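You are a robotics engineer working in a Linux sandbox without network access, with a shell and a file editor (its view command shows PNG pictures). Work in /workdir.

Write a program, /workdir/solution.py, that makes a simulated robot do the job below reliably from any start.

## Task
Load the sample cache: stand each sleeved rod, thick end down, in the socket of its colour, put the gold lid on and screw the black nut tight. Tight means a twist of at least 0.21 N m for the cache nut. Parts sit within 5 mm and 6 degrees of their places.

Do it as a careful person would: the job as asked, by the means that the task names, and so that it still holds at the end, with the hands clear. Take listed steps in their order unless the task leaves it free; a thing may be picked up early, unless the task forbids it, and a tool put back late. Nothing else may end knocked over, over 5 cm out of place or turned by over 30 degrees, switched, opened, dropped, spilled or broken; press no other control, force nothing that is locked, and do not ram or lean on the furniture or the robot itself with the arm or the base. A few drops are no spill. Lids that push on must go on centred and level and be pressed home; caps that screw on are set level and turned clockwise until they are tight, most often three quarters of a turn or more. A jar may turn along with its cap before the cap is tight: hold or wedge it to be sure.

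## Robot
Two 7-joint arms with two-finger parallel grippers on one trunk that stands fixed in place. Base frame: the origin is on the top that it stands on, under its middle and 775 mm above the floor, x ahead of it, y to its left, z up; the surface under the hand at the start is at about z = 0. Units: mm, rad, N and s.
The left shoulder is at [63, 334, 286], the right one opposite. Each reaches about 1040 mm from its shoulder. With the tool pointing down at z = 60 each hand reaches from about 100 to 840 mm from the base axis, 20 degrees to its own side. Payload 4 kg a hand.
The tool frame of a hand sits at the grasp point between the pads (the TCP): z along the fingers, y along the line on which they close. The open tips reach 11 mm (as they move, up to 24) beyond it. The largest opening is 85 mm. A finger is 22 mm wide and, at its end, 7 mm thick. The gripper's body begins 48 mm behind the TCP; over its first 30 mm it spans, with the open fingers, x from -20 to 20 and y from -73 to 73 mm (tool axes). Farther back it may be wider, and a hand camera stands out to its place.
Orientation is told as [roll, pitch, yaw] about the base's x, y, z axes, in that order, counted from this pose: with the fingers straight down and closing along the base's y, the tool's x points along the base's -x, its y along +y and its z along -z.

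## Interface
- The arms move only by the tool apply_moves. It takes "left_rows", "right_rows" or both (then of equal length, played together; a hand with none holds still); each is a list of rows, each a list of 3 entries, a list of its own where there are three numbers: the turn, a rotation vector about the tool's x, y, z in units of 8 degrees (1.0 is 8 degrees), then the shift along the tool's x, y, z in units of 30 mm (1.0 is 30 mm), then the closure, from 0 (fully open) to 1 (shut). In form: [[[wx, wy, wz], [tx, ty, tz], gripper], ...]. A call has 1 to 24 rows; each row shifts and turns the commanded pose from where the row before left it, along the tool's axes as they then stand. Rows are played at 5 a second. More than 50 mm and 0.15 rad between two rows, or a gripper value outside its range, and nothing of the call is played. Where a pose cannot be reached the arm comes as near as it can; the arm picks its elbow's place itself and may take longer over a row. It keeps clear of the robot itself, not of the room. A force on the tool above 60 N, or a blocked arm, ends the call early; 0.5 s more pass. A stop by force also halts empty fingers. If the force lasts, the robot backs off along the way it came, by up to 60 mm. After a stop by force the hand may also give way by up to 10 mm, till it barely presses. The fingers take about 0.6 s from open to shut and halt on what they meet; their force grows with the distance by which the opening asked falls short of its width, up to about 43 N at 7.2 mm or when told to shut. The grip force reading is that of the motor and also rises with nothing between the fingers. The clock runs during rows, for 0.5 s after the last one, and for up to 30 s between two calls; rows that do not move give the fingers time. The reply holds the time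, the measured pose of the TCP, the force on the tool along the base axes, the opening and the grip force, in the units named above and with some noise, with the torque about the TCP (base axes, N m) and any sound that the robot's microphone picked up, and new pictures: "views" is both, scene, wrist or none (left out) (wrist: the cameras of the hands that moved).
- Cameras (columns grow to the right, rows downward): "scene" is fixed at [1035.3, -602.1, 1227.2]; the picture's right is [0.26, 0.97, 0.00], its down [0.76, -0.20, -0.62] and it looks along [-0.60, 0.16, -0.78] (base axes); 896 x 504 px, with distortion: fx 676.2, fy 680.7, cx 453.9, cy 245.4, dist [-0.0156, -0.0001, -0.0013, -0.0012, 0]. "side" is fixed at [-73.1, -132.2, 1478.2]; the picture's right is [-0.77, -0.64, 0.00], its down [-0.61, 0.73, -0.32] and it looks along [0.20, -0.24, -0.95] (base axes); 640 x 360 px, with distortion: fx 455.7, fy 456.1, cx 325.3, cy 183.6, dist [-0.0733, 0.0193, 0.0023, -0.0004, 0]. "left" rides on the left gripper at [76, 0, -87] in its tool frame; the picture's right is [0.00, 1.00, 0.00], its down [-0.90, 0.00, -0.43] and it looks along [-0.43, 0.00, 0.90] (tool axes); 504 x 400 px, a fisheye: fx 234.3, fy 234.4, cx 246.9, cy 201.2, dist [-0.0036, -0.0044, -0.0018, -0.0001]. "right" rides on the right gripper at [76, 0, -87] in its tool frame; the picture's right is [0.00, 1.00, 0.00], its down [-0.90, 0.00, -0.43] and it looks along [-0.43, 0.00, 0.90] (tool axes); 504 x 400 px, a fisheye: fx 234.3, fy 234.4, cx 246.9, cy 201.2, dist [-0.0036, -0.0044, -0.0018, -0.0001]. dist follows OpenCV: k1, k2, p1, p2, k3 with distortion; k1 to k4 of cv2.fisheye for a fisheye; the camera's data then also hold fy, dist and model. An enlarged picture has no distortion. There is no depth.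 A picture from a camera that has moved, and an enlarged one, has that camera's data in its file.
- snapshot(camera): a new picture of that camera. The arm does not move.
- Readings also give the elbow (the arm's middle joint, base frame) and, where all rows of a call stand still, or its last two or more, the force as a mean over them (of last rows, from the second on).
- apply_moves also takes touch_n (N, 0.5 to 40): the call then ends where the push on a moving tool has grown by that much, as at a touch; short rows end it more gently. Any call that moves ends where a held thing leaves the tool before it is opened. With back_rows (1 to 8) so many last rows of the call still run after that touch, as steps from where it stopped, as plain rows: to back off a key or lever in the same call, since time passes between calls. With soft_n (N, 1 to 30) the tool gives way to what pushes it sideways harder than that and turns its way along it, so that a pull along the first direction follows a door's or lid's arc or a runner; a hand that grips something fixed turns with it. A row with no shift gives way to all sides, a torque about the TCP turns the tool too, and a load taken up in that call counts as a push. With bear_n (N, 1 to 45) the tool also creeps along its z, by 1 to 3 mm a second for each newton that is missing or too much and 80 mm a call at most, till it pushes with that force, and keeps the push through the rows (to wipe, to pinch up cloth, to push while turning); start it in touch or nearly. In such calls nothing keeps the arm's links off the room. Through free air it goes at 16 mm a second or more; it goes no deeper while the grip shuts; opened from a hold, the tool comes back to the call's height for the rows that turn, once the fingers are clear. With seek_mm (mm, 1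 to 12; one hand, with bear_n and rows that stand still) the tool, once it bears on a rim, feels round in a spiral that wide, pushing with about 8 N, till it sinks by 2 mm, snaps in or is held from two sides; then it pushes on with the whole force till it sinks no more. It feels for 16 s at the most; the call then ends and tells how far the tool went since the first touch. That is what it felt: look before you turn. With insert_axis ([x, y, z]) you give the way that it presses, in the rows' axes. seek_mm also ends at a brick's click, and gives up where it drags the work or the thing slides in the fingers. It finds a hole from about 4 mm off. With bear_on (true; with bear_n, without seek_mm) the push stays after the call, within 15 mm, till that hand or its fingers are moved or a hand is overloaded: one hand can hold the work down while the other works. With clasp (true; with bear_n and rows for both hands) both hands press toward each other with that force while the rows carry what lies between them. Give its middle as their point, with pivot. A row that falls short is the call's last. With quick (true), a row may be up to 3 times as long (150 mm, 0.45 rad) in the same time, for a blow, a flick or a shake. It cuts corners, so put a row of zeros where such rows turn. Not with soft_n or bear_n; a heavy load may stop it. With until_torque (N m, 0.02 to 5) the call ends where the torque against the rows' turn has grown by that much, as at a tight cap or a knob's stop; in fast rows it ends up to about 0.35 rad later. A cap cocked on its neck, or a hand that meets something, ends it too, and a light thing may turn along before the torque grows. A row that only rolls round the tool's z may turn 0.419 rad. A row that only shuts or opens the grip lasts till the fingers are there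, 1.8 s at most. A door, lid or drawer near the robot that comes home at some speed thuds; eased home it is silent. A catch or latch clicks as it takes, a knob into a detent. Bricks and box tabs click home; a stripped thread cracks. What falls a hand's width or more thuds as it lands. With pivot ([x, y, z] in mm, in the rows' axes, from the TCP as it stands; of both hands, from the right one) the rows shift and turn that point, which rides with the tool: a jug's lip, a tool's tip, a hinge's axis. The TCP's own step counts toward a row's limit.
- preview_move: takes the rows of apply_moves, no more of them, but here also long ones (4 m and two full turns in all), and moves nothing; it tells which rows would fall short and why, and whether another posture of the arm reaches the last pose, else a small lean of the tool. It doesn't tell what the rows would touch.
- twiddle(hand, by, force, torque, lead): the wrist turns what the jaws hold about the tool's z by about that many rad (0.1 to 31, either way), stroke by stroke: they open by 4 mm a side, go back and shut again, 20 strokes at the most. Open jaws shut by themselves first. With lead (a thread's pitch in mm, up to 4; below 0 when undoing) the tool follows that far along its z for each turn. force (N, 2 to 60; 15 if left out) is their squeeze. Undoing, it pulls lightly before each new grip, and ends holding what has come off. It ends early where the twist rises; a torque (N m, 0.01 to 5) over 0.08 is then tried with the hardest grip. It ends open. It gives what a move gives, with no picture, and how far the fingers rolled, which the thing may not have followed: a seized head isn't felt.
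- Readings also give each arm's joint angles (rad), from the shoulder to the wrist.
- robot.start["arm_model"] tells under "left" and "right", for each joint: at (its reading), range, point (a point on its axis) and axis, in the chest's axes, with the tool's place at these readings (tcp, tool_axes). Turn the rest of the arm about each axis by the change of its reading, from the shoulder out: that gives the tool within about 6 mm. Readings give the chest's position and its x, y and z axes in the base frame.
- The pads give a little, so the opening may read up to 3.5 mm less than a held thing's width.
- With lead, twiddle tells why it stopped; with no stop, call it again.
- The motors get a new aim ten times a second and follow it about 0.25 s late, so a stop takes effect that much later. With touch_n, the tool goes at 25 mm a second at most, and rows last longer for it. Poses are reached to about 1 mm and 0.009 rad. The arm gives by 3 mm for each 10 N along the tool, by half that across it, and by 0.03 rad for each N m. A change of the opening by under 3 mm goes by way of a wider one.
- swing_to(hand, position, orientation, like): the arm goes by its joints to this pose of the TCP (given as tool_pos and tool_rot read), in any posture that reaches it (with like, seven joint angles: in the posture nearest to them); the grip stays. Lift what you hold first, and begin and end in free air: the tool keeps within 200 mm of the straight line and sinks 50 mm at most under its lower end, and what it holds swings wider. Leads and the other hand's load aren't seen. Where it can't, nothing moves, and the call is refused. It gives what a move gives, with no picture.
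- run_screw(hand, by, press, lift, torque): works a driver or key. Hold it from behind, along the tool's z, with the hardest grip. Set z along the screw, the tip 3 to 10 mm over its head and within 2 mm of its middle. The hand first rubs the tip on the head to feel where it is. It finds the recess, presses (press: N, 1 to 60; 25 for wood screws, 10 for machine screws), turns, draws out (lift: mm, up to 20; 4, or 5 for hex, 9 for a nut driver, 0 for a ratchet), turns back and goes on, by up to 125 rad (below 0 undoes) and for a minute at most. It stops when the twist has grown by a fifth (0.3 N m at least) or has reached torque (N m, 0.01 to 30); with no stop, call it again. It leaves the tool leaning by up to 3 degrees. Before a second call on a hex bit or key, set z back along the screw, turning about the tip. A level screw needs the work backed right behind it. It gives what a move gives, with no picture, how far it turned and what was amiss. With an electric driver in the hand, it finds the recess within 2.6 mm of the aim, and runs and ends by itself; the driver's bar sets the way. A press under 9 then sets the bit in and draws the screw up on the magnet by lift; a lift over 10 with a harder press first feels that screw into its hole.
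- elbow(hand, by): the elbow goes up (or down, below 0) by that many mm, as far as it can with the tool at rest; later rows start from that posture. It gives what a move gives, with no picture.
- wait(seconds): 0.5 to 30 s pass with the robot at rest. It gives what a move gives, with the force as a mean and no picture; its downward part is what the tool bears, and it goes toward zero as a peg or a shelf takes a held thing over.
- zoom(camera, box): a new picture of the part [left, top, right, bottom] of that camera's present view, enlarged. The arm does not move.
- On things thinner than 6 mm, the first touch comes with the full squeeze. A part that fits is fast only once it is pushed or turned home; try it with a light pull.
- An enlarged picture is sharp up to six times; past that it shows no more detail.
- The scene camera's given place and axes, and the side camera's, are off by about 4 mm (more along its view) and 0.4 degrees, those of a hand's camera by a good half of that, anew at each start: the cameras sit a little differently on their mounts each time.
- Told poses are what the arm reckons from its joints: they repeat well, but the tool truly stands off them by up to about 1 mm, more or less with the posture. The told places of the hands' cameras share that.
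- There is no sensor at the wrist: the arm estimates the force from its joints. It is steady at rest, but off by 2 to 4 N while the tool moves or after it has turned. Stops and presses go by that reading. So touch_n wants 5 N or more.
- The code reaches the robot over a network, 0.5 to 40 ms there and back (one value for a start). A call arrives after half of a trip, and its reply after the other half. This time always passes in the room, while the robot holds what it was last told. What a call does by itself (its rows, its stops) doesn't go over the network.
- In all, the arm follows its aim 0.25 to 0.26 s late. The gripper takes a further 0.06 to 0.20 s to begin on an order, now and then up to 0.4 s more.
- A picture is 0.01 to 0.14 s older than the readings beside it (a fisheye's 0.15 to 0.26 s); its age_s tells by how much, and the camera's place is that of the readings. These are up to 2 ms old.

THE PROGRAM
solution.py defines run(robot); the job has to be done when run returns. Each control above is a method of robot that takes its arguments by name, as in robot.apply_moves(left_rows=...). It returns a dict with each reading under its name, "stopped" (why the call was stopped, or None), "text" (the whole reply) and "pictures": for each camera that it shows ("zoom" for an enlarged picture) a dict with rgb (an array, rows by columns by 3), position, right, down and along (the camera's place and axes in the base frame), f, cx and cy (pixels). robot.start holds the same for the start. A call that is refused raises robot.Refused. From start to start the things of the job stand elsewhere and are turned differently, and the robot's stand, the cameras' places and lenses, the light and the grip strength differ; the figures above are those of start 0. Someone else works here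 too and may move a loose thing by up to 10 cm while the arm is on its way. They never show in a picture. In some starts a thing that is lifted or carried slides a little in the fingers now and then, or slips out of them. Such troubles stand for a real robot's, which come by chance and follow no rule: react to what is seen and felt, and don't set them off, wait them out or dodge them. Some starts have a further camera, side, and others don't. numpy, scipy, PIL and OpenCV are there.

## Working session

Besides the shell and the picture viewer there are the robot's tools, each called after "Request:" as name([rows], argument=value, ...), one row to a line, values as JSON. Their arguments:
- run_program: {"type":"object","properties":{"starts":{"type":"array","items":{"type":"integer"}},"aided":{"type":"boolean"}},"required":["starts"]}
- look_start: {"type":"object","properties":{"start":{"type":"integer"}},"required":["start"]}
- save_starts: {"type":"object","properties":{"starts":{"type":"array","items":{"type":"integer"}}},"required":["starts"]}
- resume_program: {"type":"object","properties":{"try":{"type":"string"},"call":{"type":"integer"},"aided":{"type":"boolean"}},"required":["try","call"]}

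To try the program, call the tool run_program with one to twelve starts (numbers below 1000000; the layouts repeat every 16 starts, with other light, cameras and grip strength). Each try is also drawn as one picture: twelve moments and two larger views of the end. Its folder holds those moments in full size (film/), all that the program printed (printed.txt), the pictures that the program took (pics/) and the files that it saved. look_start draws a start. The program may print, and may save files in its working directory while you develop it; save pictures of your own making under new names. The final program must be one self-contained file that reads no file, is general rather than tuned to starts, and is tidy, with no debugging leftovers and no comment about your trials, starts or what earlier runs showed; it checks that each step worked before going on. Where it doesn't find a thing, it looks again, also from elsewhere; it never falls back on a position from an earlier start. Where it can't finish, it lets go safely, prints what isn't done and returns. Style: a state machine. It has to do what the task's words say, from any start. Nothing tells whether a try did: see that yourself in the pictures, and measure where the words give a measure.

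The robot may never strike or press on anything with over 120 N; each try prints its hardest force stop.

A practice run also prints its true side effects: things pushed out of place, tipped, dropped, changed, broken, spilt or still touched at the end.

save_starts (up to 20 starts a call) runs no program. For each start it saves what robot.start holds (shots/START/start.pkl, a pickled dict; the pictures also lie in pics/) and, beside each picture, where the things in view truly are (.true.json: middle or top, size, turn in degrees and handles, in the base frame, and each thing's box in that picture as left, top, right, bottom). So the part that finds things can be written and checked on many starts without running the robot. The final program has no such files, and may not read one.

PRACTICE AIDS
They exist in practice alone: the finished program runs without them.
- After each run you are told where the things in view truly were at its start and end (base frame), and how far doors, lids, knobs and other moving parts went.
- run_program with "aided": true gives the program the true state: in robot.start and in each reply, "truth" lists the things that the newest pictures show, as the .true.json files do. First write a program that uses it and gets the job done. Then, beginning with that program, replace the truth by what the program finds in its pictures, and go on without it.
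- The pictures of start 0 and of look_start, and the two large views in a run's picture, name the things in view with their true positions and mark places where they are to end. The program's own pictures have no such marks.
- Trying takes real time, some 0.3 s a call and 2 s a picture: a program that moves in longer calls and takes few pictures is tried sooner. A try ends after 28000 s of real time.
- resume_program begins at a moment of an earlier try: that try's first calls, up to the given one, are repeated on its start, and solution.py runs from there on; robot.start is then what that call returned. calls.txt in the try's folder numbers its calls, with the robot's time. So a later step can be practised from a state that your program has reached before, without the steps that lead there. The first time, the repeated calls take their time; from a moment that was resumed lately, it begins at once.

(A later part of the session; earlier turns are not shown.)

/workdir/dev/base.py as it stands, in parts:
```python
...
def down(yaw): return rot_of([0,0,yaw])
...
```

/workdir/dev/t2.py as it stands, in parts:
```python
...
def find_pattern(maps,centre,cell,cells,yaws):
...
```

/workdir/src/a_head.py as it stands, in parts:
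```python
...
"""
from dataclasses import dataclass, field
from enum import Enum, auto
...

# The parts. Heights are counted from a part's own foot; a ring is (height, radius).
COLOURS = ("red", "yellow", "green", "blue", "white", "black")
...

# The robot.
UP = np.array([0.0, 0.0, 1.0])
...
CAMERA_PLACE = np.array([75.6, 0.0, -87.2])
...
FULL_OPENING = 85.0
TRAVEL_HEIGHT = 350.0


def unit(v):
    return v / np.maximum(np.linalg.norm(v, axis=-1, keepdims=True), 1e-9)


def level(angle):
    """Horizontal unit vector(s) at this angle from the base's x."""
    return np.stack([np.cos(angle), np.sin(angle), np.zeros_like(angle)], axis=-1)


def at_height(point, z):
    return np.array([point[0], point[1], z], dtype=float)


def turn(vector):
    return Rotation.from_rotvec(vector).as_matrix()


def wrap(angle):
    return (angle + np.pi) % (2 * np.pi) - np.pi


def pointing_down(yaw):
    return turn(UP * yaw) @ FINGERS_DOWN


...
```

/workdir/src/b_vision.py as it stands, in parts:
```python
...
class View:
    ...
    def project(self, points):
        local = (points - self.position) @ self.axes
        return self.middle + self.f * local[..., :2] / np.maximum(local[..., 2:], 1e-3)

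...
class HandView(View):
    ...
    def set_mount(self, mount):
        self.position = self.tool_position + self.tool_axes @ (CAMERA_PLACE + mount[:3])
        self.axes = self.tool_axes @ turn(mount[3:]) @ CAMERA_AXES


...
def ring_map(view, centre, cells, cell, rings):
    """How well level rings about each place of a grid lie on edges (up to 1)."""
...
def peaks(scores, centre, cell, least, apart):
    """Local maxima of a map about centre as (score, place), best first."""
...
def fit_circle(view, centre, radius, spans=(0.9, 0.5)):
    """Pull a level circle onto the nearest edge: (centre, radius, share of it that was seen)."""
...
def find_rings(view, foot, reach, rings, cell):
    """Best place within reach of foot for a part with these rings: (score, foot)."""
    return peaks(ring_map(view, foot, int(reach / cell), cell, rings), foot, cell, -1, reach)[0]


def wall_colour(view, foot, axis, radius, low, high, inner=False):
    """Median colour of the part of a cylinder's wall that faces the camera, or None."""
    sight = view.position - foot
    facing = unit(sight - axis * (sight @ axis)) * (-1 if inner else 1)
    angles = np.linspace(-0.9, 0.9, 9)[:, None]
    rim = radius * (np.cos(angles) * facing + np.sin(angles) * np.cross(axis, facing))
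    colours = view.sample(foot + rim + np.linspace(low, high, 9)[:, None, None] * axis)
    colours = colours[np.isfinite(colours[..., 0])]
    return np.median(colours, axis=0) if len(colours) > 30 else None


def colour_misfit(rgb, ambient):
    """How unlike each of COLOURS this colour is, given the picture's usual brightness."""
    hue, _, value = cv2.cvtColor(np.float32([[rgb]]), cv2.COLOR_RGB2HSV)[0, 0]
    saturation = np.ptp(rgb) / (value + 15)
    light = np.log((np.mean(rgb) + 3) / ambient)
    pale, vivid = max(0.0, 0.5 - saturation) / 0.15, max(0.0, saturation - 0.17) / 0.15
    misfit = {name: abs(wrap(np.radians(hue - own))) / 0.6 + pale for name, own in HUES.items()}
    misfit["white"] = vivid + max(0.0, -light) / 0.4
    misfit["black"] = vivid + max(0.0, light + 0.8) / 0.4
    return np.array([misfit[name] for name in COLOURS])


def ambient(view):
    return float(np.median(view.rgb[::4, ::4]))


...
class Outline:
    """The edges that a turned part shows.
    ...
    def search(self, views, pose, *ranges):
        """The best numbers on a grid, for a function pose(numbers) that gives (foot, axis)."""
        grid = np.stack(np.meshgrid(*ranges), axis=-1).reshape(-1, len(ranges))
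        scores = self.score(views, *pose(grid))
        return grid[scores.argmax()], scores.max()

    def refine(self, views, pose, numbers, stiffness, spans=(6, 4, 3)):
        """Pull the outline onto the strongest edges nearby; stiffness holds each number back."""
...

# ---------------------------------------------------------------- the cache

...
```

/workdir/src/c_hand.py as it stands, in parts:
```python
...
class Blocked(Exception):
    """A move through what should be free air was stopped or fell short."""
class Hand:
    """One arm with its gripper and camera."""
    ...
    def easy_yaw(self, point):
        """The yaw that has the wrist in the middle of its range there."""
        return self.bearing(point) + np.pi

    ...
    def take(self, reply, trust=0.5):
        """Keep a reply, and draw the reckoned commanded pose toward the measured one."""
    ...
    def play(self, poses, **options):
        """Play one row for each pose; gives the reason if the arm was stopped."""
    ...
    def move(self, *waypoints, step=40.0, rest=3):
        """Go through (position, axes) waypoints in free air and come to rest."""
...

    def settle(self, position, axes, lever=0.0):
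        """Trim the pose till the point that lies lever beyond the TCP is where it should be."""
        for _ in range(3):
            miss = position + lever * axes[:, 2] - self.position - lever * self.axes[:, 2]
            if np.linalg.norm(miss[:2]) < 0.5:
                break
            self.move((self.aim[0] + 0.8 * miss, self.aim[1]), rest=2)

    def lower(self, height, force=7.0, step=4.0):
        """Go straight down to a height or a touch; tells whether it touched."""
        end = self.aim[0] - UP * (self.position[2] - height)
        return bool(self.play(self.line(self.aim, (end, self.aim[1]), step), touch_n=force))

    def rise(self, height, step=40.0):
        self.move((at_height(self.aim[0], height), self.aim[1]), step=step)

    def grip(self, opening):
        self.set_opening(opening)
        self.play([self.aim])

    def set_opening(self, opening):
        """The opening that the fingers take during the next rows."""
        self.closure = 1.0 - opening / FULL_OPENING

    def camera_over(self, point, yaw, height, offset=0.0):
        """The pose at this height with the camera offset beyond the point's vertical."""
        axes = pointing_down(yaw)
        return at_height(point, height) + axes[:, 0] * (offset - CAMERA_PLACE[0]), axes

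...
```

```bash
cd /workdir && cp -r src dev/src_v1 && python3 - <<'E'
import re
p='src/a_head.py'; s=open(p).read()
a=s.index('# The parts.'); b=s.index('# The robot.')
s=s[:a]+'''# The things of the job. Heights count from a thing's own foot; a ring is (height, radius).
COLOURS = ("red", "yellow", "green", "blue", "white", "black")
HUES = {"red": 0.0, "yellow": 47.0, "green": 130.0, "blue": 220.0}
SLEEVE_RADIUS = 8.15
RACK_HOLES = np.array([[x, y, 0.0] for y in (-30, 30) for x in (3 * y, y, -y, -3 * y)])
RACK_RING = (42.0, 14.0)
RACK_FLOOR = 8.0
SOCKET_CIRCLE = 40.0
SOCKET_FLOOR = 18.0
SOCKET_TOP = 52.0
SOCKET_BORE, SOCKET_MOUTH, SOCKET_RADIUS = 11.7, 13.2, 15.7
PLATE_RADIUS = 63.5
STUD_TOP = 195.0
STUD_FACE_RADIUS = 3.1
THREAD_PITCH = 1.25
LID_SEAT = 155.0
NUT_START = 189.5
NUT_SEAT = 182.0
TIGHT_TORQUE = 0.33  # N m: the 0.21 that is asked for, plus the noise of the wrist's reading

'''+s[b:]
s=s.replace('TRAVEL_HEIGHT = 350.0\n','''HOVER = 32.0
CLEAR_HEIGHT = 260.0
CARRY_HEIGHT = 360.0
''')
s=s.replace('from dataclasses import','from collections import Counter\nfrom dataclasses import')
open(p,'w').write(s)

p='src/b_vision.py'; s=open(p).read()
s=s.replace('''max(0.0, -light) / 0.4''','''max(0.0, -light - 0.2) / 0.4''').replace('max(0.0, light + 0.8) / 0.4','max(0.0, light + 1.2) / 0.4')
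s=s.replace('pale, vivid = max(0.0, 0.5 - saturation)','pale, vivid = max(0.0, 0.42 - saturation)')
s=s.replace('''def wall_colour(''','''def find_pattern(layers, centre, cells, cell, yaws):
    """Best (score, foot, yaw) for a pattern; a layer is a ring map and offsets from the foot."""
    size, options = 2 * cells + 1, []
    for yaw in yaws:
        scores = [rings[y:y + size, x:x + size] for rings, offsets in layers
                  for x, y, _ in np.rint(offsets @ turn(-UP * yaw) / cell).astype(int)
                  + len(rings) // 2 - cells]
        _, score, _, (j, i) = cv2.minMaxLoc(sum(scores) / len(scores))
        options.append((score, centre + cell * np.array([j - cells, i - cells, 0]), yaw))
    return max(options, key=lambda option: option[0])


def wall_colour(''')
a=s.index('# ---------------------------------------------------------------- the cache')
s=s[:a]+'''@dataclass(frozen=True)
class Part:
    """A kind of loose part; grasp is the TCP's height over its foot when it is held upright."""

    name: str
    height: float
    grasp: float
    width: float
    rings: tuple
    outline: Outline


LID_RINGS = ((27.0, 4.7), (27.0, 12.8), (12.0, 56.25))
NUT_RINGS = ((17.0, 4.25), (17.0, 15.05))
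ROD_FACE = (144.0, 7.63)
ROD_ARCS = [(*ROD_FACE, np.pi), (128.2, SLEEVE_RADIUS, 1.0), (72.2, SLEEVE_RADIUS, 1.2)]
ROD = Part("rod", 144.0, 138.0, 16.0, (ROD_FACE,),
           Outline(ROD_ARCS + [(41.7, 11.4, 1.2), (3.9, 11.4, 1.2)],
                   [(74, 100, SLEEVE_RADIUS), (6, 36, 11.4)], 32))
UPPER_ROD = Outline(ROD_ARCS + ROD_ARCS[:1], [(76, 124, SLEEVE_RADIUS)], 32)
LID = Part("lid", 27.0, 37.0, 26.0, LID_RINGS,
           Outline([(*ring, np.pi) for ring in LID_RINGS] + [(*LID_RINGS[2], 1.5)], count=40))
NUT = Part("nut", 17.0, 26.0, 31.5, NUT_RINGS,
           Outline([(*ring, np.pi) for ring in NUT_RINGS], count=60))


def fit_upright(view, outline, foot, ways, reaches):
    """Shift an upright part along two ways till it fits the picture: (score, foot)."""
    def pose(shifts):
        return foot + shifts @ np.array(ways), UP

    shifts, _ = outline.search([view], pose, *[np.arange(-r, r, 0.35) for r in reaches])
    shifts, score = outline.refine([view], pose, shifts, 0.1)
    return score, pose(shifts)[0]


def foot_and_axis(part, hold):
    """A held part in the tool's axes; hold is its top's x, y, z, its tilt about y and its lean."""
    axis = unit(np.stack([np.sin(hold[..., 3]), hold[..., 4], -np.cos(hold[..., 3])], axis=-1))
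    return hold[..., :3] - part.height * axis, axis


def fit_hold(view, part, hold):
    """How the part sits in the fingers now, given how it sat before: (score, hold)."""
    def pose(numbers):
        foot, axis = foot_and_axis(part, numbers)
        return view.tool_position + foot @ view.tool_axes.T, axis @ view.tool_axes.T

    def along_sight(steps):
        place = top[:3] + steps[..., :1] * unit(top[:3] - CAMERA_PLACE)
        return np.concatenate([place, steps[..., 1:], 0 * steps[..., 1:]], axis=-1)

    (x, _, z, tilt, _), outline, across = hold, part.outline, [-0.4, -0.2, 0, 0.2, 0.4]
    found, _ = outline.search([view], pose, [x], across, z + np.arange(-12, 22, 0.25), [tilt], [0])
    found, score = outline.refine([view], pose, found, np.array([30, 0.1, 0.1, 3000, 10]))
    if score > 0.68:
        return score, found
    face = Outline([(*ring, np.pi) for ring in part.rings[:2]], count=24)
    top, _ = face.search([view], pose, x + np.arange(-10, 10, 0.4), across[::2],
                         z + np.arange(-12, 22, 0.7), tilt + np.arange(-0.36, 0.4, 0.12), [0])
    steps, _ = outline.search([view], lambda steps: pose(along_sight(steps)),
                              np.arange(-6, 6, 0.5), tilt + np.arange(-0.45, 0.45, 0.004))
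    free, better = outline.refine([view], pose, along_sight(steps), np.array([0.1] * 3 + [1, 10]))
    return (better, free) if better > score + 0.05 else (score, found)


# ---------------------------------------------------------------- the rack and the cache

def find_rack(view, centre, reach, cell=1.5):
    """Best place for the rack's grid of holes: (score, the holes' floors)."""
    cells = int(reach / cell)
    rims = ring_map(view, centre, cells + int(100 / cell), cell, (RACK_RING,))
    score, foot, yaw = find_pattern([(rims, RACK_HOLES)], centre, cells, cell,
                                    np.radians(np.arange(180)))
    return score, at_height(foot, RACK_FLOOR) + RACK_HOLES @ turn(-UP * yaw)


@dataclass
class Cache:
    foot: np.ndarray
    yaw: float
    colours: list = field(default_factory=list)

    def mouths(self):
        return self.foot + SOCKET_CIRCLE * level(self.yaw + np.arange(6) * np.pi / 3) \\
            + UP * SOCKET_TOP

    def mouth(self, colour):
        return self.mouths()[self.colours.index(colour)]


def find_cache(view, centre, reach, cell):
    """Best place for the plate with its six sockets, empty or not: (score, cache)."""
    cells, margin = int(reach / cell), int(SOCKET_CIRCLE / cell) + 1
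    rims = ring_map(view, centre, cells + margin, cell,
                    ((SOCKET_TOP, SOCKET_RADIUS), (SOCKET_TOP, SOCKET_BORE + 0.5)))
    rods = ring_map(view, centre + UP * SOCKET_FLOOR, cells + margin, cell, ROD.rings)
    plate = ring_map(view, centre, cells, cell, ((SOCKET_FLOOR, PLATE_RADIUS),))
    layers = [(np.maximum(rims, maximum_filter(rods, 3)), Cache(np.zeros(3), 0.0).mouths()),
              (plate, np.zeros((1, 3)))]
    score, foot, yaw = find_pattern(layers, centre, cells, cell, np.radians(np.arange(0, 60, 1.5)))
    return score, Cache(foot, yaw)


def seen_mouths(view, cache):
    """Exact middles of the sockets whose rims show, by socket number."""
    seen = {}
    for number, mouth in enumerate(cache.mouths()):
        fits = [(fit_circle(view, mouth, r), r) for r in (SOCKET_MOUTH, SOCKET_RADIUS)]
        good = [centre for (centre, radius, share), r in fits
                if share > 0.4 and abs(radius - r) < 0.4]
        if good:
            seen[number] = np.mean(good, axis=0)
    return seen


def find_stud(view, foot):
    """The tip of the stud of a cache that stands near foot, or None."""
    _, foot = find_rings(view, foot, 8, ((STUD_TOP, STUD_FACE_RADIUS),), 0.2)
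    tip, radius, share = fit_circle(view, foot + UP * STUD_TOP, STUD_FACE_RADIUS, (0.6, 0.4))
    return tip if share > 0.6 and abs(radius - STUD_FACE_RADIUS) < 0.4 else None


def calibrate(sightings, cache, mount, stiffness):
    """Solve for the camera's mount and the cache's pose from (view, feature, pixel) triples.

    Features 0 to 5 are the sockets' mouths, 6 is the tip of the stud.
    """
    views = {id(view): view for view, _, _ in sightings}.values()

    def errors(x):
        trial = Cache(at_height(x[6:8], 0), x[8])
        features = np.vstack([trial.mouths(), trial.foot + UP * STUD_TOP])
        for view in views:
            view.set_mount(x[:6])
        misses = [(view.project(features[k]) - pixel)
                  * np.linalg.norm(features[k] - view.position) / view.f
                  for view, k, pixel in sightings]
        return np.concatenate([*misses, stiffness * (x[:6] - mount) * np.repeat([1, 500], 3)])

    fit = least_squares(errors, [*mount, *cache.foot[:2], cache.yaw],
                        loss="soft_l1", f_scale=0.2, x_scale="jac")
    misfit = np.percentile(np.abs(errors(fit.x)), 80)
    return fit.x[:6], Cache(at_height(fit.x[6:8], 0), fit.x[8]), misfit


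def socket_colours(views, cache, order):
    """The colour of each socket, from several sides; order is their sequence, if it is known."""
    table = []
    for mouth in cache.mouths():
        misfits = []
        for view in views:
            slant = np.linalg.norm(unit(view.position - mouth)[:2])
            for radius, inner in ((SOCKET_RADIUS, False), (SOCKET_BORE, True)):
                rgb = wall_colour(view, mouth, UP, radius, -20, -5, inner)
                if rgb is not None and slant > 0.15:
                    misfits.append(colour_misfit(rgb, ambient(view)))
        table.append(np.median(misfits, axis=0))
    if order:
        return min((order[k:] + order[:k] for k in range(6)),
                   key=lambda ring: sum(row[COLOURS.index(c)] for row, c in zip(table, ring)))
    return [COLOURS[k] for k in linear_sum_assignment(np.array(table))[1]]

'''
open(p,'w').write(s)

p='src/c_hand.py'; s=open(p).read()
a=s.index('    def settle('); b=s.index('    def lower(')
s=s[:a]+'''    def settle(self, place, point=(0.0, 0.0, 0.0)):
        """Trim the pose till a point that is given in the tool's axes is at this place."""
        for _ in range(3):
            miss = place - self.position - self.axes @ point
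            if np.linalg.norm(miss[:2]) < 0.5:
                break
            self.move((self.aim[0] + 0.8 * miss, self.aim[1]), rest=2)

'''+s[b:]
open(p,'w').write(s)
E
cat > src/d_job.py <<'E'
# ---------------------------------------------------------------- the job

class State(Enum):
    PARK_OTHER_ARM = auto()
    FIND_CACHE = auto()
    MEASURE_CACHE = auto()
    FIND_RODS = auto()
    PICK_ROD = auto()
    SEAT_ROD = auto()
    CHECK_RODS = auto()
    PICK_LID = auto()
    SEAT_LID = auto()
    PICK_NUT = auto()
    START_NUT = auto()
    TIGHTEN_NUT = auto()
    BACK_OFF = auto()
    WITHDRAW = auto()
    END = auto()


class Job:
    """The state machine: each state is the method of its name and gives the next state."""

    MOST_VISITS = 6

    def __init__(self, robot):
        self.robot = robot
        self.hand = Hand(robot, "right")
        self.cache = None
        self.holes = None
        self.brightness = None
        self.places = {}  # where the rods (by colour), the lid and the nut were last seen
        self.done = set()  # the colours of the seated rods, "rods", "lid", "nut" and "tight"
        self.held, self.hold, self.colour, self.taken_at = None, None, None, None

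    def run(self):
        state, visits = State.PARK_OTHER_ARM, Counter()
        while state is not State.END:
            visits[state, len(self.done)] += 1
            if visits[state, len(self.done)] > self.MOST_VISITS:
                print(f"Giving up at {state.name}.")
                state = State.END if state is State.WITHDRAW else State.WITHDRAW
                continue
            try:
                state = getattr(self, state.name.lower())()
            except (Blocked, self.robot.Refused) as trouble:
                print(f"{state.name} was interrupted: {trouble}")
                state = state if state is State.WITHDRAW else State.BACK_OFF
        self.report()

    def next_step(self):
        if self.cache is None or not self.cache.colours:
            return State.FIND_CACHE
        if self.held:
            return {ROD: State.SEAT_ROD, LID: State.SEAT_LID, NUT: State.START_NUT}[self.held]
        if self.missing():
            return State.PICK_ROD if self.places.keys() & self.missing() else State.FIND_RODS
        for step, state in (("rods", State.CHECK_RODS), ("lid", State.PICK_LID),
                            ("nut", State.PICK_NUT), ("tight", State.TIGHTEN_NUT)):
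            if step not in self.done:
                return state
        return State.WITHDRAW

    def missing(self):
        return [colour for colour in COLOURS if colour not in self.done]

    def report(self):
        left = [f"the {colour} rod is not in its socket" for colour in self.missing()]
        left += [words for step, words in (("lid", "the lid is not on"),
                                           ("nut", "the nut is not on"),
                                           ("tight", "the nut is not tight"))
                 if step not in self.done]
        print("Not done: " + "; ".join(left) + "." if left else "The cache is loaded and shut.")

    # The states.

    def park_other_arm(self):
        other = Hand(self.robot, "left")
        swing = turn(UP * (0.1 - other.bearing(other.position)))
        place = other.shoulder + swing @ (other.position - other.shoulder)
        other.travel(at_height(place, CARRY_HEIGHT), swing @ other.axes, CARRY_HEIGHT)
        return State.FIND_CACHE

    def find_cache(self):
        for view, spot in self.scan(self.cache and self.cache.foot):
            self.brightness = self.brightness or ambient(view)
            if "lid" in self.done:
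                score, foot = find_rings(view, at_height(spot, LID_SEAT), 200, LID.rings[1:], 1.0)
                if score > 0.55:
                    self.cache.foot = at_height(foot, 0)
                    return self.next_step()
                continue
            score, cache = find_cache(view, spot, 250, 1.0)
            if score > 0.55:
                self.cache = Cache(cache.foot, cache.yaw, self.cache and self.cache.colours)
                return State.MEASURE_CACHE
        return State.FIND_CACHE

    def measure_cache(self):
        """Views from four sides give the cache's pose, its colours and the camera's mount."""
        hand, rough, views, sightings = self.hand, self.cache, [], []
        for twist, offset in ((-1, 0), (-1, 110), (1, 110), (1, 0)):
            yaw = hand.easy_yaw(rough.foot) + twist * np.pi / 2
            self.travel(*hand.camera_over(rough.foot, yaw, self.clear_height(), offset))
            view = hand.look(rough.foot + UP * SOCKET_TOP, 70)
            score, cache = find_cache(view, rough.foot, 12, 0.5)
            if score < 0.35:
                return State.FIND_CACHE
            cache.yaw = rough.yaw + wrap(6 * (cache.yaw - rough.yaw)) / 6
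            views.append(view)
            sightings += [(view, k, view.project(mouth))
                          for k, mouth in seen_mouths(view, cache).items()]
            view = hand.look(cache.foot + UP * STUD_TOP, 22)
            tip = find_stud(view, cache.foot)
            if tip is not None:
                sightings.append((view, 6, view.project(tip)))
        if len(sightings) < 8:
            return State.FIND_CACHE
        mount, cache, misfit = calibrate(sightings, rough, hand.mount, 3 if rough.colours else 0.03)
        if misfit > 0.6:
            return State.FIND_CACHE
        cache.colours = socket_colours(views, cache, rough.colours)
        hand.mount, self.cache = mount, cache
        return self.next_step()

    def find_rods(self):
        if self.locate_rack():
            rods = [rod for rod in map(self.inspect_rod, self.holes) if rod]
            wanted = [COLOURS.index(colour) for colour in self.missing()]
            table = np.reshape([misfit[wanted] for _, misfit in rods], (len(rods), len(wanted)))
            for i, j in zip(*linear_sum_assignment(table)):
                if table[i, j] < rods[i][1].min() + 1:
                    self.places[COLOURS[wanted[j]]] = rods[i][0]
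        return self.next_step()

    def pick_rod(self):
        self.colour = min(self.places.keys() & self.missing(),
                          key=lambda colour: np.linalg.norm(self.places[colour] - self.cache.foot))
        rod = self.inspect_rod(self.places.pop(self.colour))
        if not rod or rod[1][COLOURS.index(self.colour)] > rod[1].min() + 1:
            return State.FIND_RODS
        self.pick_up(ROD, rod[0])
        return self.next_step()

    def seat_rod(self):
        hand, mouth = self.hand, self.cache.mouth(self.colour)
        easy = hand.easy_yaw(mouth)
        yaw = easy + wrap(2 * (self.outward(mouth) - easy)) / 2  # the fingers close along the ring
        if not self.sight_stud(yaw):
            return State.FIND_CACHE
        mouth = self.cache.mouth(self.colour)
        if self.insert(mouth, SOCKET_FLOOR, yaw):
            seat = at_height(mouth, SOCKET_FLOOR)
            self.let_go(10, seat)
            foot, _ = self.sight(ROD, seat)
            if foot is not None and np.linalg.norm(foot - seat) < 4.5:
                self.done.add(self.colour)
            else:
                return State.CHECK_RODS
        return self.next_step()

    def check_rods(self):
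        """See from above which sockets hold a rod that is all the way down."""
        hand, foot = self.hand, self.cache.foot
        self.travel(*hand.camera_over(foot, hand.easy_yaw(foot), CLEAR_HEIGHT))
        view = hand.look(at_height(foot, SOCKET_FLOOR + ROD.height), 60)
        self.done = {colour for colour in COLOURS if find_rings(
            view, at_height(self.cache.mouth(colour), SOCKET_FLOOR), 4, ROD.rings, 0.3)[0] > 0.55}
        if not self.missing():
            self.done.add("rods")
        return self.next_step()

    def pick_lid(self):
        return self.fetch(LID)

    def seat_lid(self):
        return self.put_on_stud(LID, LID_SEAT)

    def pick_nut(self):
        return self.fetch(NUT)

    def start_nut(self):
        return self.put_on_stud(NUT, NUT_START)

    def tighten_nut(self):
        hand = self.hand
        hand.set_opening(NUT.width + 20)
        if not self.sight_stud(hand.easy_yaw(self.cache.foot)):
            return State.FIND_CACHE
        height = self.height_on_stud(NUT, NUT_START)
        if height is None:
            self.done.discard("nut")
            return self.next_step()
        hand.settle(at_height(self.cache.foot, hand.position[2]))
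        if hand.lower(height + NUT.grasp):
            raise Blocked("the fingers met something above the nut")
        tight = hand.screw(THREAD_PITCH, TIGHT_TORQUE) and hand.resists(TIGHT_TORQUE)
        hand.grip(NUT.width + 20)
        height = self.height_on_stud(NUT, NUT_SEAT)
        if tight and height is not None and height < NUT_SEAT + 1.5:
            self.done.add("tight")
        return self.next_step()

    def back_off(self):
        """After a stop in free air: see what the hand still holds, and get it clear."""
        if not self.holding():
            self.hand.grip(max(self.hand.opening, 30))
        self.hand.rise(self.clear_height(), step=10)
        return self.next_step()

    def withdraw(self):
        """Put back what the hand holds and lift it clear."""
        if self.holding():
            position, axes = self.taken_at
            self.travel(position + UP * 60, axes)
            self.hand.lower(position[2] - 10)
            self.hand.grip(self.held.width + 20)
            self.held = None
        self.hand.rise(CARRY_HEIGHT)
        return State.END

    # Looking.

    def scan(self, first):
        """Pictures from above, as (view, spot): of first, if given, then all round the arm."""
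        hand = self.hand
        spots = [at_height(hand.shoulder, 0) + radius * level(np.radians(bearing))
                 for radius, bearings in ((370, (-80, -40, 5, 40)), (570, (25, -5, -35, -65, -90)))
                 for bearing in bearings]
        for spot in spots if first is None else [at_height(first, 0), *spots]:
            self.travel(*hand.camera_over(spot, hand.easy_yaw(spot), CARRY_HEIGHT, 60))
            yield hand.look(spot, 220), spot

    def locate_rack(self):
        hand = self.hand
        for view, spot in self.scan(None if self.holes is None else self.holes.mean(axis=0)):
            score, holes = find_rack(view, spot, 220)
            if score > 0.45:
                spot = at_height(holes.mean(axis=0), 0)
                self.travel(*hand.camera_over(spot, hand.easy_yaw(spot), CARRY_HEIGHT, 40))
                score, holes = find_rack(hand.look(spot, 200), spot, 80, 1.0)
                if score > 0.5:
                    self.holes = holes
                    return True
        return False

    def locate(self, part):
        """Where the lid or the nut stands, or None."""
        hand = self.hand
        for view, spot in self.scan(self.places.get(part.name)):
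            found = peaks(ring_map(view, spot, 250, 1.0, part.rings), spot, 1.0, 0.5, 20)
            for foot in [foot for _, foot in found if self.is_free(foot)][:2]:
                self.travel(*hand.camera_over(foot, self.facing_cache(foot), CLEAR_HEIGHT, 40))
                score, foot = find_rings(hand.look(foot, 110), foot, 15, part.rings, 0.6)
                if score > 0.7:
                    return foot
        return None

    def sight(self, part, foot):
        """From a hover: the exact foot of the upright part near foot (or None), and the view."""
        top = foot + UP * part.height
        view = self.hand.look([top, (top + foot) / 2], part.rings[-1][1] + 14)
        outline = UPPER_ROD if part is ROD else part.outline
        score, foot = fit_upright(view, outline, foot, np.eye(3)[:2], (8, 8))
        return foot if score > 0.55 else None, view

    def inspect_rod(self, foot):
        """Hover over a place in the rack: (foot, colour misfits) of the rod there, or None."""
        hand = self.hand
        hand.set_opening(ROD.width + 24)
        hover = foot + UP * (ROD.grasp + HOVER + 10)
        near = np.linalg.norm(hand.position - hover) < 100
        hand.travel(hover, pointing_down(hand.easy_yaw(foot)), hover[2] if near else CLEAR_HEIGHT)
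        foot, view = self.sight(ROD, foot)
        rgb = None if foot is None else wall_colour(view, foot, UP, SLEEVE_RADIUS, 98, 124)
        return None if rgb is None else (foot, colour_misfit(rgb, self.brightness))

    def sight_stud(self, yaw):
        """Look down on the stud; tells whether the cache still stands where it stood."""
        hand, cache = self.hand, self.cache
        self.travel(*hand.camera_over(cache.foot, yaw, self.clear_height()))
        tip = find_stud(hand.look(cache.foot + UP * STUD_TOP, 22), cache.foot)
        if tip is None or (np.linalg.norm((tip - cache.foot)[:2]) > 2 and self.missing()):
            return False
        cache.foot = at_height(tip, 0)
        return True

    def height_on_stud(self, part, expected):
        """Hover over the stud: the height of the part's foot on it, or None if it isn't there."""
        hand, foot = self.hand, at_height(self.cache.foot, expected)
        hover = foot + UP * (part.grasp + HOVER)
        hand.travel(hover, pointing_down(hand.easy_yaw(foot)), hover[2])
        view = hand.look(foot + UP * part.height, part.rings[-1][1] + 14)
        score, foot = fit_upright(view, part.outline, foot, (hand.axes[:, 1], UP), (2, 12))
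        return foot[2] if score > 0.5 else None

    def measure_hold(self):
        """See how the held part sits in the fingers, in case it has slid."""
        hand, part = self.hand, self.held
        foot, _ = foot_and_axis(part, self.hold)
        ends = hand.position + np.array([foot, self.hold[:3]]) @ hand.axes.T
        score, hold = fit_hold(hand.look(ends, part.rings[-1][1] + 16), part, self.hold)
        if score > 0.6:
            if abs(foot_and_axis(part, hold)[0][0] - foot[0]) < 1.5:
                hold[[0, 3]] = self.hold[[0, 3]]
            self.hold = hold * [1, 0, 1, 1, 0]

    # Handling.

    def holding(self):
        if self.held and abs(self.hand.opening - self.held.width) > 4:
            print(f"The {self.held.name} is not in the fingers.")
            self.held = None
        return self.held is not None

    def clear_height(self):
        return CARRY_HEIGHT if self.held is ROD else CLEAR_HEIGHT

    def travel(self, position, axes):
        self.hand.travel(position, axes, self.clear_height())

    def outward(self, point):
        return np.arctan2(point[1] - self.cache.foot[1], point[0] - self.cache.foot[0])

    def facing_cache(self, point):
        """The yaw that keeps the camera on the side away from the cache, if the wrist allows."""
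        easy = self.hand.easy_yaw(point)
        return easy + np.clip(wrap(self.outward(point) + np.pi - easy), -2.4, 2.4)

    def is_free(self, point):
        """Whether a point of the table lies outside the cache and the rack."""
        return np.linalg.norm(point - self.cache.foot) > PLATE_RADIUS + 10 and (
            self.holes is None or np.linalg.norm(self.holes - point, axis=1).min() > 45)

    def pick_up(self, part, foot):
        """From a hover, take the upright part that stands at foot."""
        hand, axes = self.hand, self.hand.aim[1]
        grasp = foot + UP * part.grasp
        hand.move((grasp + UP * HOVER, axes), rest=2)
        hand.settle(grasp + UP * HOVER)
        if hand.lower(grasp[2], step=5):
            raise Blocked(f"the fingers met something above the {part.name}")
        hand.grip(0)
        x, _, z = (foot + UP * part.height - hand.position) @ hand.axes
        self.hold = np.array([x, 0, z, np.arctan2(hand.axes[2, 0], -hand.axes[2, 2]), 0])
        self.held, self.taken_at = part, hand.aim
        if not self.holding():
            hand.grip(part.width + 24)

    def fetch(self, part):
        hand = self.hand
        hand.set_opening(part.width + 22)
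        foot = self.locate(part)
        if foot is not None:
            self.places[part.name] = foot
            self.travel(foot + UP * (part.grasp + HOVER), pointing_down(self.facing_cache(foot)))
            foot, _ = self.sight(part, foot)
        if foot is not None:
            self.pick_up(part, foot)
        return self.next_step()

    def insert(self, entry, seat, yaw):
        """Lower the held part's foot through entry to the seat's height; tells if it went in."""
        hand = self.hand

        def went_in():
            self.measure_hold()
            foot = hand.position + hand.axes @ foot_and_axis(self.held, self.hold)[0]
            return entry[2] - foot[2] > 0.65 * (entry[2] - seat)

        self.measure_hold()
        foot, _ = foot_and_axis(self.held, self.hold)
        axes = pointing_down(yaw) @ turn([0, self.hold[3], 0])
        self.travel(entry + UP * 12 - axes @ foot, axes)
        hand.settle(entry + UP * 12, foot)
        bottom = seat - 8 - (axes @ foot)[2]
        hand.lower(bottom)
        if not self.holding():
            raise Blocked("the fingers are empty")
        if went_in():
            return True
        hand.play([hand.aim] * 3, bear_n=10, seek_mm=4, insert_axis=(-UP @ axes).tolist())
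        if went_in():
            return True
        hand.rise(hand.position[2] + 25, step=5)
        return False

    def let_go(self, gap, seat):
        """Open the fingers by gap and lift them to a hover over the part at its seat."""
        part, self.held = self.held, None
        self.hand.grip(part.width + gap)
        self.hand.rise(seat[2] + part.grasp + HOVER, step=15)

    def put_on_stud(self, part, seat):
        yaw = self.hand.easy_yaw(self.cache.foot)
        if not self.sight_stud(yaw):
            return State.FIND_CACHE
        if self.insert(self.cache.foot + UP * STUD_TOP, seat, yaw):
            self.let_go(20, at_height(self.cache.foot, seat))
            height = self.height_on_stud(part, seat)
            if height is not None and height < seat + 2.5:
                self.done.add(part.name)
        return self.next_step()


def run(robot):
    Job(robot).run()
E
python3 - <<'E'
p='/workdir/src/c_hand.py'; s=open(p).read()
s=s.replace('''    def camera_over(''','''    def screw(self, pitch, torque):
        """Turn what is between the jaws clockwise; tells whether the twist rose to the torque."""
        for _ in range(6):
            reply = self.robot.twiddle(hand=self.side, by=25, force=15, torque=torque, lead=pitch)
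            if self.take(reply, 1.0):
                return "torque" in reply["stopped"]
        return False

    def resists(self, torque):
        """Whether what is between the jaws stands this twist within a small clockwise turn."""
        self.grip(0)
        position, axes = self.aim
        poses = [(position, axes @ turn([0, 0, angle])) for angle in np.arange(1, 25) * 0.015]
        return "torque" in (self.play(poses, until_torque=torque) or "")

    def camera_over(''')
open(p,'w').write(s)
E
cat > dev/spy.py <<'E'


# ======== development wrapper
import pickle, sys as _sys, time as _time
LOG=[]; ROB=[]; NOTES=open('notes.txt','w')
def note(*a): print(f'[{ROB[0].n} {ROB[0].t:.0f}s]',*a,file=NOTES,flush=True)
_look=Hand.look
def look(self,*a):
    v=_look(self,*a); f=_sys._getframe(1)
    LOG.append(dict(pic=v.picture,pos=v.tool_position,mount=self.mount.copy(),truth=ROB[0].truth,t=self.reply['time_s'],tag=f'{ROB[0].n} {f.f_code.co_name} {f.f_back.f_code.co_name}')); return v
Hand.look=look
def brief(r):
    if isinstance(r,(tuple,list)): return '('+', '.join(brief(x) for x in r[:8])+')'
    if isinstance(r,(float,np.floating)): return f'{r:.2f}'
    if isinstance(r,View): return 'view'
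    if isinstance(r,Part): return r.name
    if isinstance(r,np.ndarray) and r.ndim>1: return str(r.mean(0))
    return str(r)
def watch(owner,name):
    f=owner[name] if isinstance(owner,dict) else getattr(owner,name)
    def g(*a,**k):
        r=f(*a,**k); note('   ',name,brief(r)); return r
    owner.__setitem__(name,g) if isinstance(owner,dict) else setattr(owner,name,g)
for _n in WATCH if 'WATCH' in globals() else ('find_cache','find_rack','fit_upright','fit_hold','find_stud','calibrate','socket_colours','find_rings'): watch(globals(),_n)
for _n in ('inspect_rod','height_on_stud'): watch(Job,_n)
for _n in ('screw','resists'): watch(Hand,_n)
_lower=Hand.lower
def lower(self,*a,**k):
    r=_lower(self,*a,**k); j=JOB[0]
    note('    lower',r,self.position,*(['foot',self.position+self.axes@foot_and_axis(j.held,j.hold)[0]] if j.held else [])); return r
Hand.lower=lower
def stateful(name):
    f=getattr(Job,name)
    def g(self):
        note(name.upper(),self.colour if name=='seat_rod' else ''); return f(self)
    setattr(Job,name,g)
for _s in State:
    if _s is not State.END: stateful(_s.name.lower())
class Spy:
    def __init__(s,r): s.r=r; s.start=r.start; s.Refused=r.Refused; s.truth=None; s.f=open('trace.txt','w'); s.n=0; s.t=0
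    def __getattr__(s,n):
        def call(**k):
            r=getattr(s.r,n)(**k); s.truth=r.get('truth'); s.n+=1; s.t=r.get('time_s',s.t)
            if 'right_tool_pos' in r:
                words=' / '.join(l for l in r['text'].split('\n') if not l.startswith(('left_','right_','chest','time_s','right j')))
                print(s.n,n,{a:(len(b) if 'rows' in a else b) for a,b in k.items()},r['time_s'],r['right_tool_pos'],r['right_tool_rot'],'F',r['right_contact_force'],'T',r['right_torque'],'w',r['right_grip_width'],r['right_grip_force'],'q',r['right_joint angles'],words,file=s.f,flush=True)
                if 'seek_mm' in k or 'until_torque' in k or n=='twiddle' or (r['stopped'] and 'touch_n' not in k): note('   >',n,'SEEK' if 'seek_mm' in k else '',r['right_tool_pos'],r['right_torque'],r['right_grip_width'],words)
            return r
        return call
JOB=[]
def run(robot):
    np.set_printoptions(precision=2,suppress=True,linewidth=200)
    ROB.append(Spy(robot)); JOB.append(Job(ROB[0]))
    try: JOB[0].run()
    finally: pickle.dump(LOG,open('log.pkl','wb')); note('END',sorted(JOB[0].done))
E
cat > build.sh <<'E'
#!/bin/bash
cd /workdir; (cat src/a_head.py src/b_vision.py; echo; cat src/c_hand.py src/d_job.py; for f in "$@"; do cat dev/$f.py; done) > solution.py; python3 -c "import ast;ast.parse(open('solution.py').read())"; wc -l solution.py
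E
chmod +x build.sh; ./build.sh spy
```

```text
1095 solution.py
```

Request:
run_program(starts=[7,12,5], aided=true)

```text
start 7: the program ran to its end; ended at 454 s after 195 calls; force stops 0; side effects: none; picture: runs/010_start7/film.png
truly, at the start (base frame, mm): sleeved rod middle [462.0, -260.0, 80.0], turned 172.0 degrees; sleeved rod middle [475.0, -319.0, 80.0], turned -138.0 degrees; sleeved rod middle [450.0, -201.0, 80.0], turned 122.0 degrees; sleeved rod middle [404.0, -272.0, 80.0], turned -28.0 degrees; sleeved rod middle [487.0, -378.0, 80.0], turned -88.0 degrees; sleeved rod middle [428.0, -390.0, 80.0], turned 72.0 degrees; cache lid middle [25.0, -807.0, 14.0], turned 47.0 degrees; cache nut middle [151.0, -791.0, 9.0], turned 112.0 degrees; weighing cup middle [480.0, -560.0, 40.0], turned -90.0 degrees; soil cup middle [620.0, -550.0, 48.0], turned -90.0 degrees; rod rack middle [439.0, -296.0, 21.0], turned -78.0 degrees; jar lid middle [750.0, -470.0, 89.0], turned -86.0 degrees; soil scoop middle [610.0, -350.0, 21.0], turned -90.0 degrees; bench scale middle [510.0, -730.0, 9.0], turned -90.0 degrees; jar lid middle [758.0, -565.0, 89.0], turned -78.0 degrees; sample jar middle [750.0, -470.0, 47.0], turned -86.0 degrees
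truly, at the end (base frame, mm): sleeved rod middle [85.0, -685.0, 90.0], turned 64.0 degrees; sleeved rod middle [120.0, -665.0, 90.0], turned -167.0 degrees; sleeved rod middle [120.0, -624.0, 90.0], turned -49.0 degrees; sleeved rod middle [85.0, -605.0, 90.0], turned -128.0 degrees; sleeved rod middle [50.0, -625.0, 90.0], turned -112.0 degrees; sleeved rod middle [50.0, -665.0, 90.0], turned -70.0 degrees; cache lid middle [85.0, -644.0, 169.0], turned 72.0 degrees; cache nut middle [85.0, -645.0, 190.0], turned 53.0 degrees; sample cache middle [85.0, -645.0, 98.0], turned -90.0 degrees; tote lid middle [901.0, 192.0, 123.0], turned -84.0 degrees; tote lid middle [902.0, 197.0, 110.0], turned -84.0 degrees
truly, parts that move: bench scale tare button slides from 0 (shut) to 2 (open) mm: -0 at the start, -0 to -0 on the way, -0 at the end
The cache is loaded and shut.

start 12: the program ran to its end; ended at 450 s after 199 calls; force stops 0; side effects: none; picture: runs/010_start12/film.png
truly, at the start (base frame, mm): sleeved rod middle [495.0, -329.0, 80.0], turned 146.0 degrees; sleeved rod middle [481.0, -387.0, 80.0], turned -164.0 degrees; sleeved rod middle [510.0, -271.0, 80.0], turned 96.0 degrees; sleeved rod middle [437.0, -315.0, 80.0], turned -54.0 degrees; sleeved rod middle [467.0, -446.0, 80.0], turned -114.0 degrees; sleeved rod middle [408.0, -431.0, 80.0], turned 46.0 degrees; cache lid middle [2.0, -797.0, 14.0], turned -8.0 degrees; cache nut middle [148.0, -792.0, 9.0], turned -44.0 degrees; weighing cup middle [480.0, -560.0, 40.0], turned -90.0 degrees; bench scale middle [510.0, -730.0, 9.0], turned -90.0 degrees; bench scale tare button middle [424.0, -785.0, 19.0], slid to -0.0 (shut 0.0, open 2.0); soil cup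 middle [620.0, -550.0, 48.0], turned -90.0 degrees; rod rack middle [459.0, -351.0, 21.0], turned -104.0 degrees; jar lid middle [758.0, -565.0, 89.0], turned -78.0 degrees; jar lid middle [750.0, -470.0, 89.0], turned -86.0 degrees; sample jar middle [758.0, -565.0, 47.0], turned -78.0 degrees
truly, at the end (base frame, mm): sleeved rod middle [85.0, -685.0, 90.0], turned 56.0 degrees; sleeved rod middle [120.0, -665.0, 90.0], turned 174.0 degrees; sleeved rod middle [120.0, -625.0, 90.0], turned -62.0 degrees; sleeved rod middle [85.0, -605.0, 90.0], turned -146.0 degrees; sleeved rod middle [51.0, -625.0, 90.0], turned -128.0 degrees; sleeved rod middle [50.0, -665.0, 90.0], turned -88.0 degrees; cache lid middle [85.0, -645.0, 169.0], turned 26.0 degrees; cache nut middle [85.0, -645.0, 190.0], turned -88.0 degrees; sample cache middle [85.0, -645.0, 98.0], turned -90.0 degrees; tote lid middle [901.0, 192.0, 123.0], turned -84.0 degrees; tote lid middle [902.0, 197.0, 110.0], turned -84.0 degrees
truly, parts that move: bench scale tare button slides from 0 (shut) to 2 (open) mm: -0 at the start, -0 to -0 on the way, -0 at the end
The cache is loaded and shut.

start 5: the program ran to its end; ended at 460 s after 198 calls; force stops 0; side effects: none; picture: runs/010_start5/film.png
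truly, at the start (base frame, mm): sleeved rod middle [478.0, -210.0, 80.0], turned 156.0 degrees; sleeved rod middle [474.0, -270.0, 80.0], turned -154.0 degrees; sleeved rod middle [483.0, -151.0, 80.0], turned 106.0 degrees; sleeved rod middle [418.0, -206.0, 80.0], turned -44.0 degrees; sleeved rod middle [470.0, -330.0, 80.0], turned -104.0 degrees; sleeved rod middle [410.0, -326.0, 80.0], turned 56.0 degrees; cache lid middle [33.0, -724.0, 14.0], turned -89.0 degrees; cache nut middle [148.0, -682.0, 9.0], turned -89.0 degrees; soil tamper middle [240.0, -120.0, 68.0], turned -90.0 degrees; bench scale tare button middle [424.0, -685.0, 19.0], slid to -0.0 (shut 0.0, open 2.0); weighing cup middle [480.0, -460.0, 40.0], turned -90.0 degrees; bench scale middle [510.0, -630.0, 9.0], turned -90.0 degrees; soil cup middle [620.0, -450.0, 48.0], turned -90.0 degrees; rod rack middle [446.0, -238.0, 21.0], turned -94.0 degrees; jar lid middle [758.0, -465.0, 89.0], turned -78.0 degrees; gravel cup middle [760.0, -580.0, 45.0], turned -90.0 degrees
truly, at the end (base frame, mm): sleeved rod middle [85.0, -585.0, 90.0], turned 49.0 degrees; sleeved rod middle [120.0, -565.0, 90.0], turned 167.0 degrees; sleeved rod middle [120.0, -525.0, 90.0], turned -67.0 degrees; sleeved rod middle [85.0, -505.0, 90.0], turned -153.0 degrees; sleeved rod middle [51.0, -525.0, 90.0], turned -134.0 degrees; sleeved rod middle [50.0, -565.0, 90.0], turned -95.0 degrees; cache lid middle [85.0, -544.0, 169.0], turned -60.0 degrees; cache nut middle [85.0, -545.0, 190.0], turned -133.0 degrees; sample cache middle [85.0, -545.0, 98.0], turned -90.0 degrees; tote lid middle [901.0, 292.0, 123.0], turned -84.0 degrees; tote lid middle [902.0, 297.0, 110.0], turned -84.0 degrees
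truly, parts that move: bench scale tare button slides from 0 (shut) to 2 (open) mm: -0 at the start, -0 to -0 on the way, -0 at the end
The cache is loaded and shut.
```

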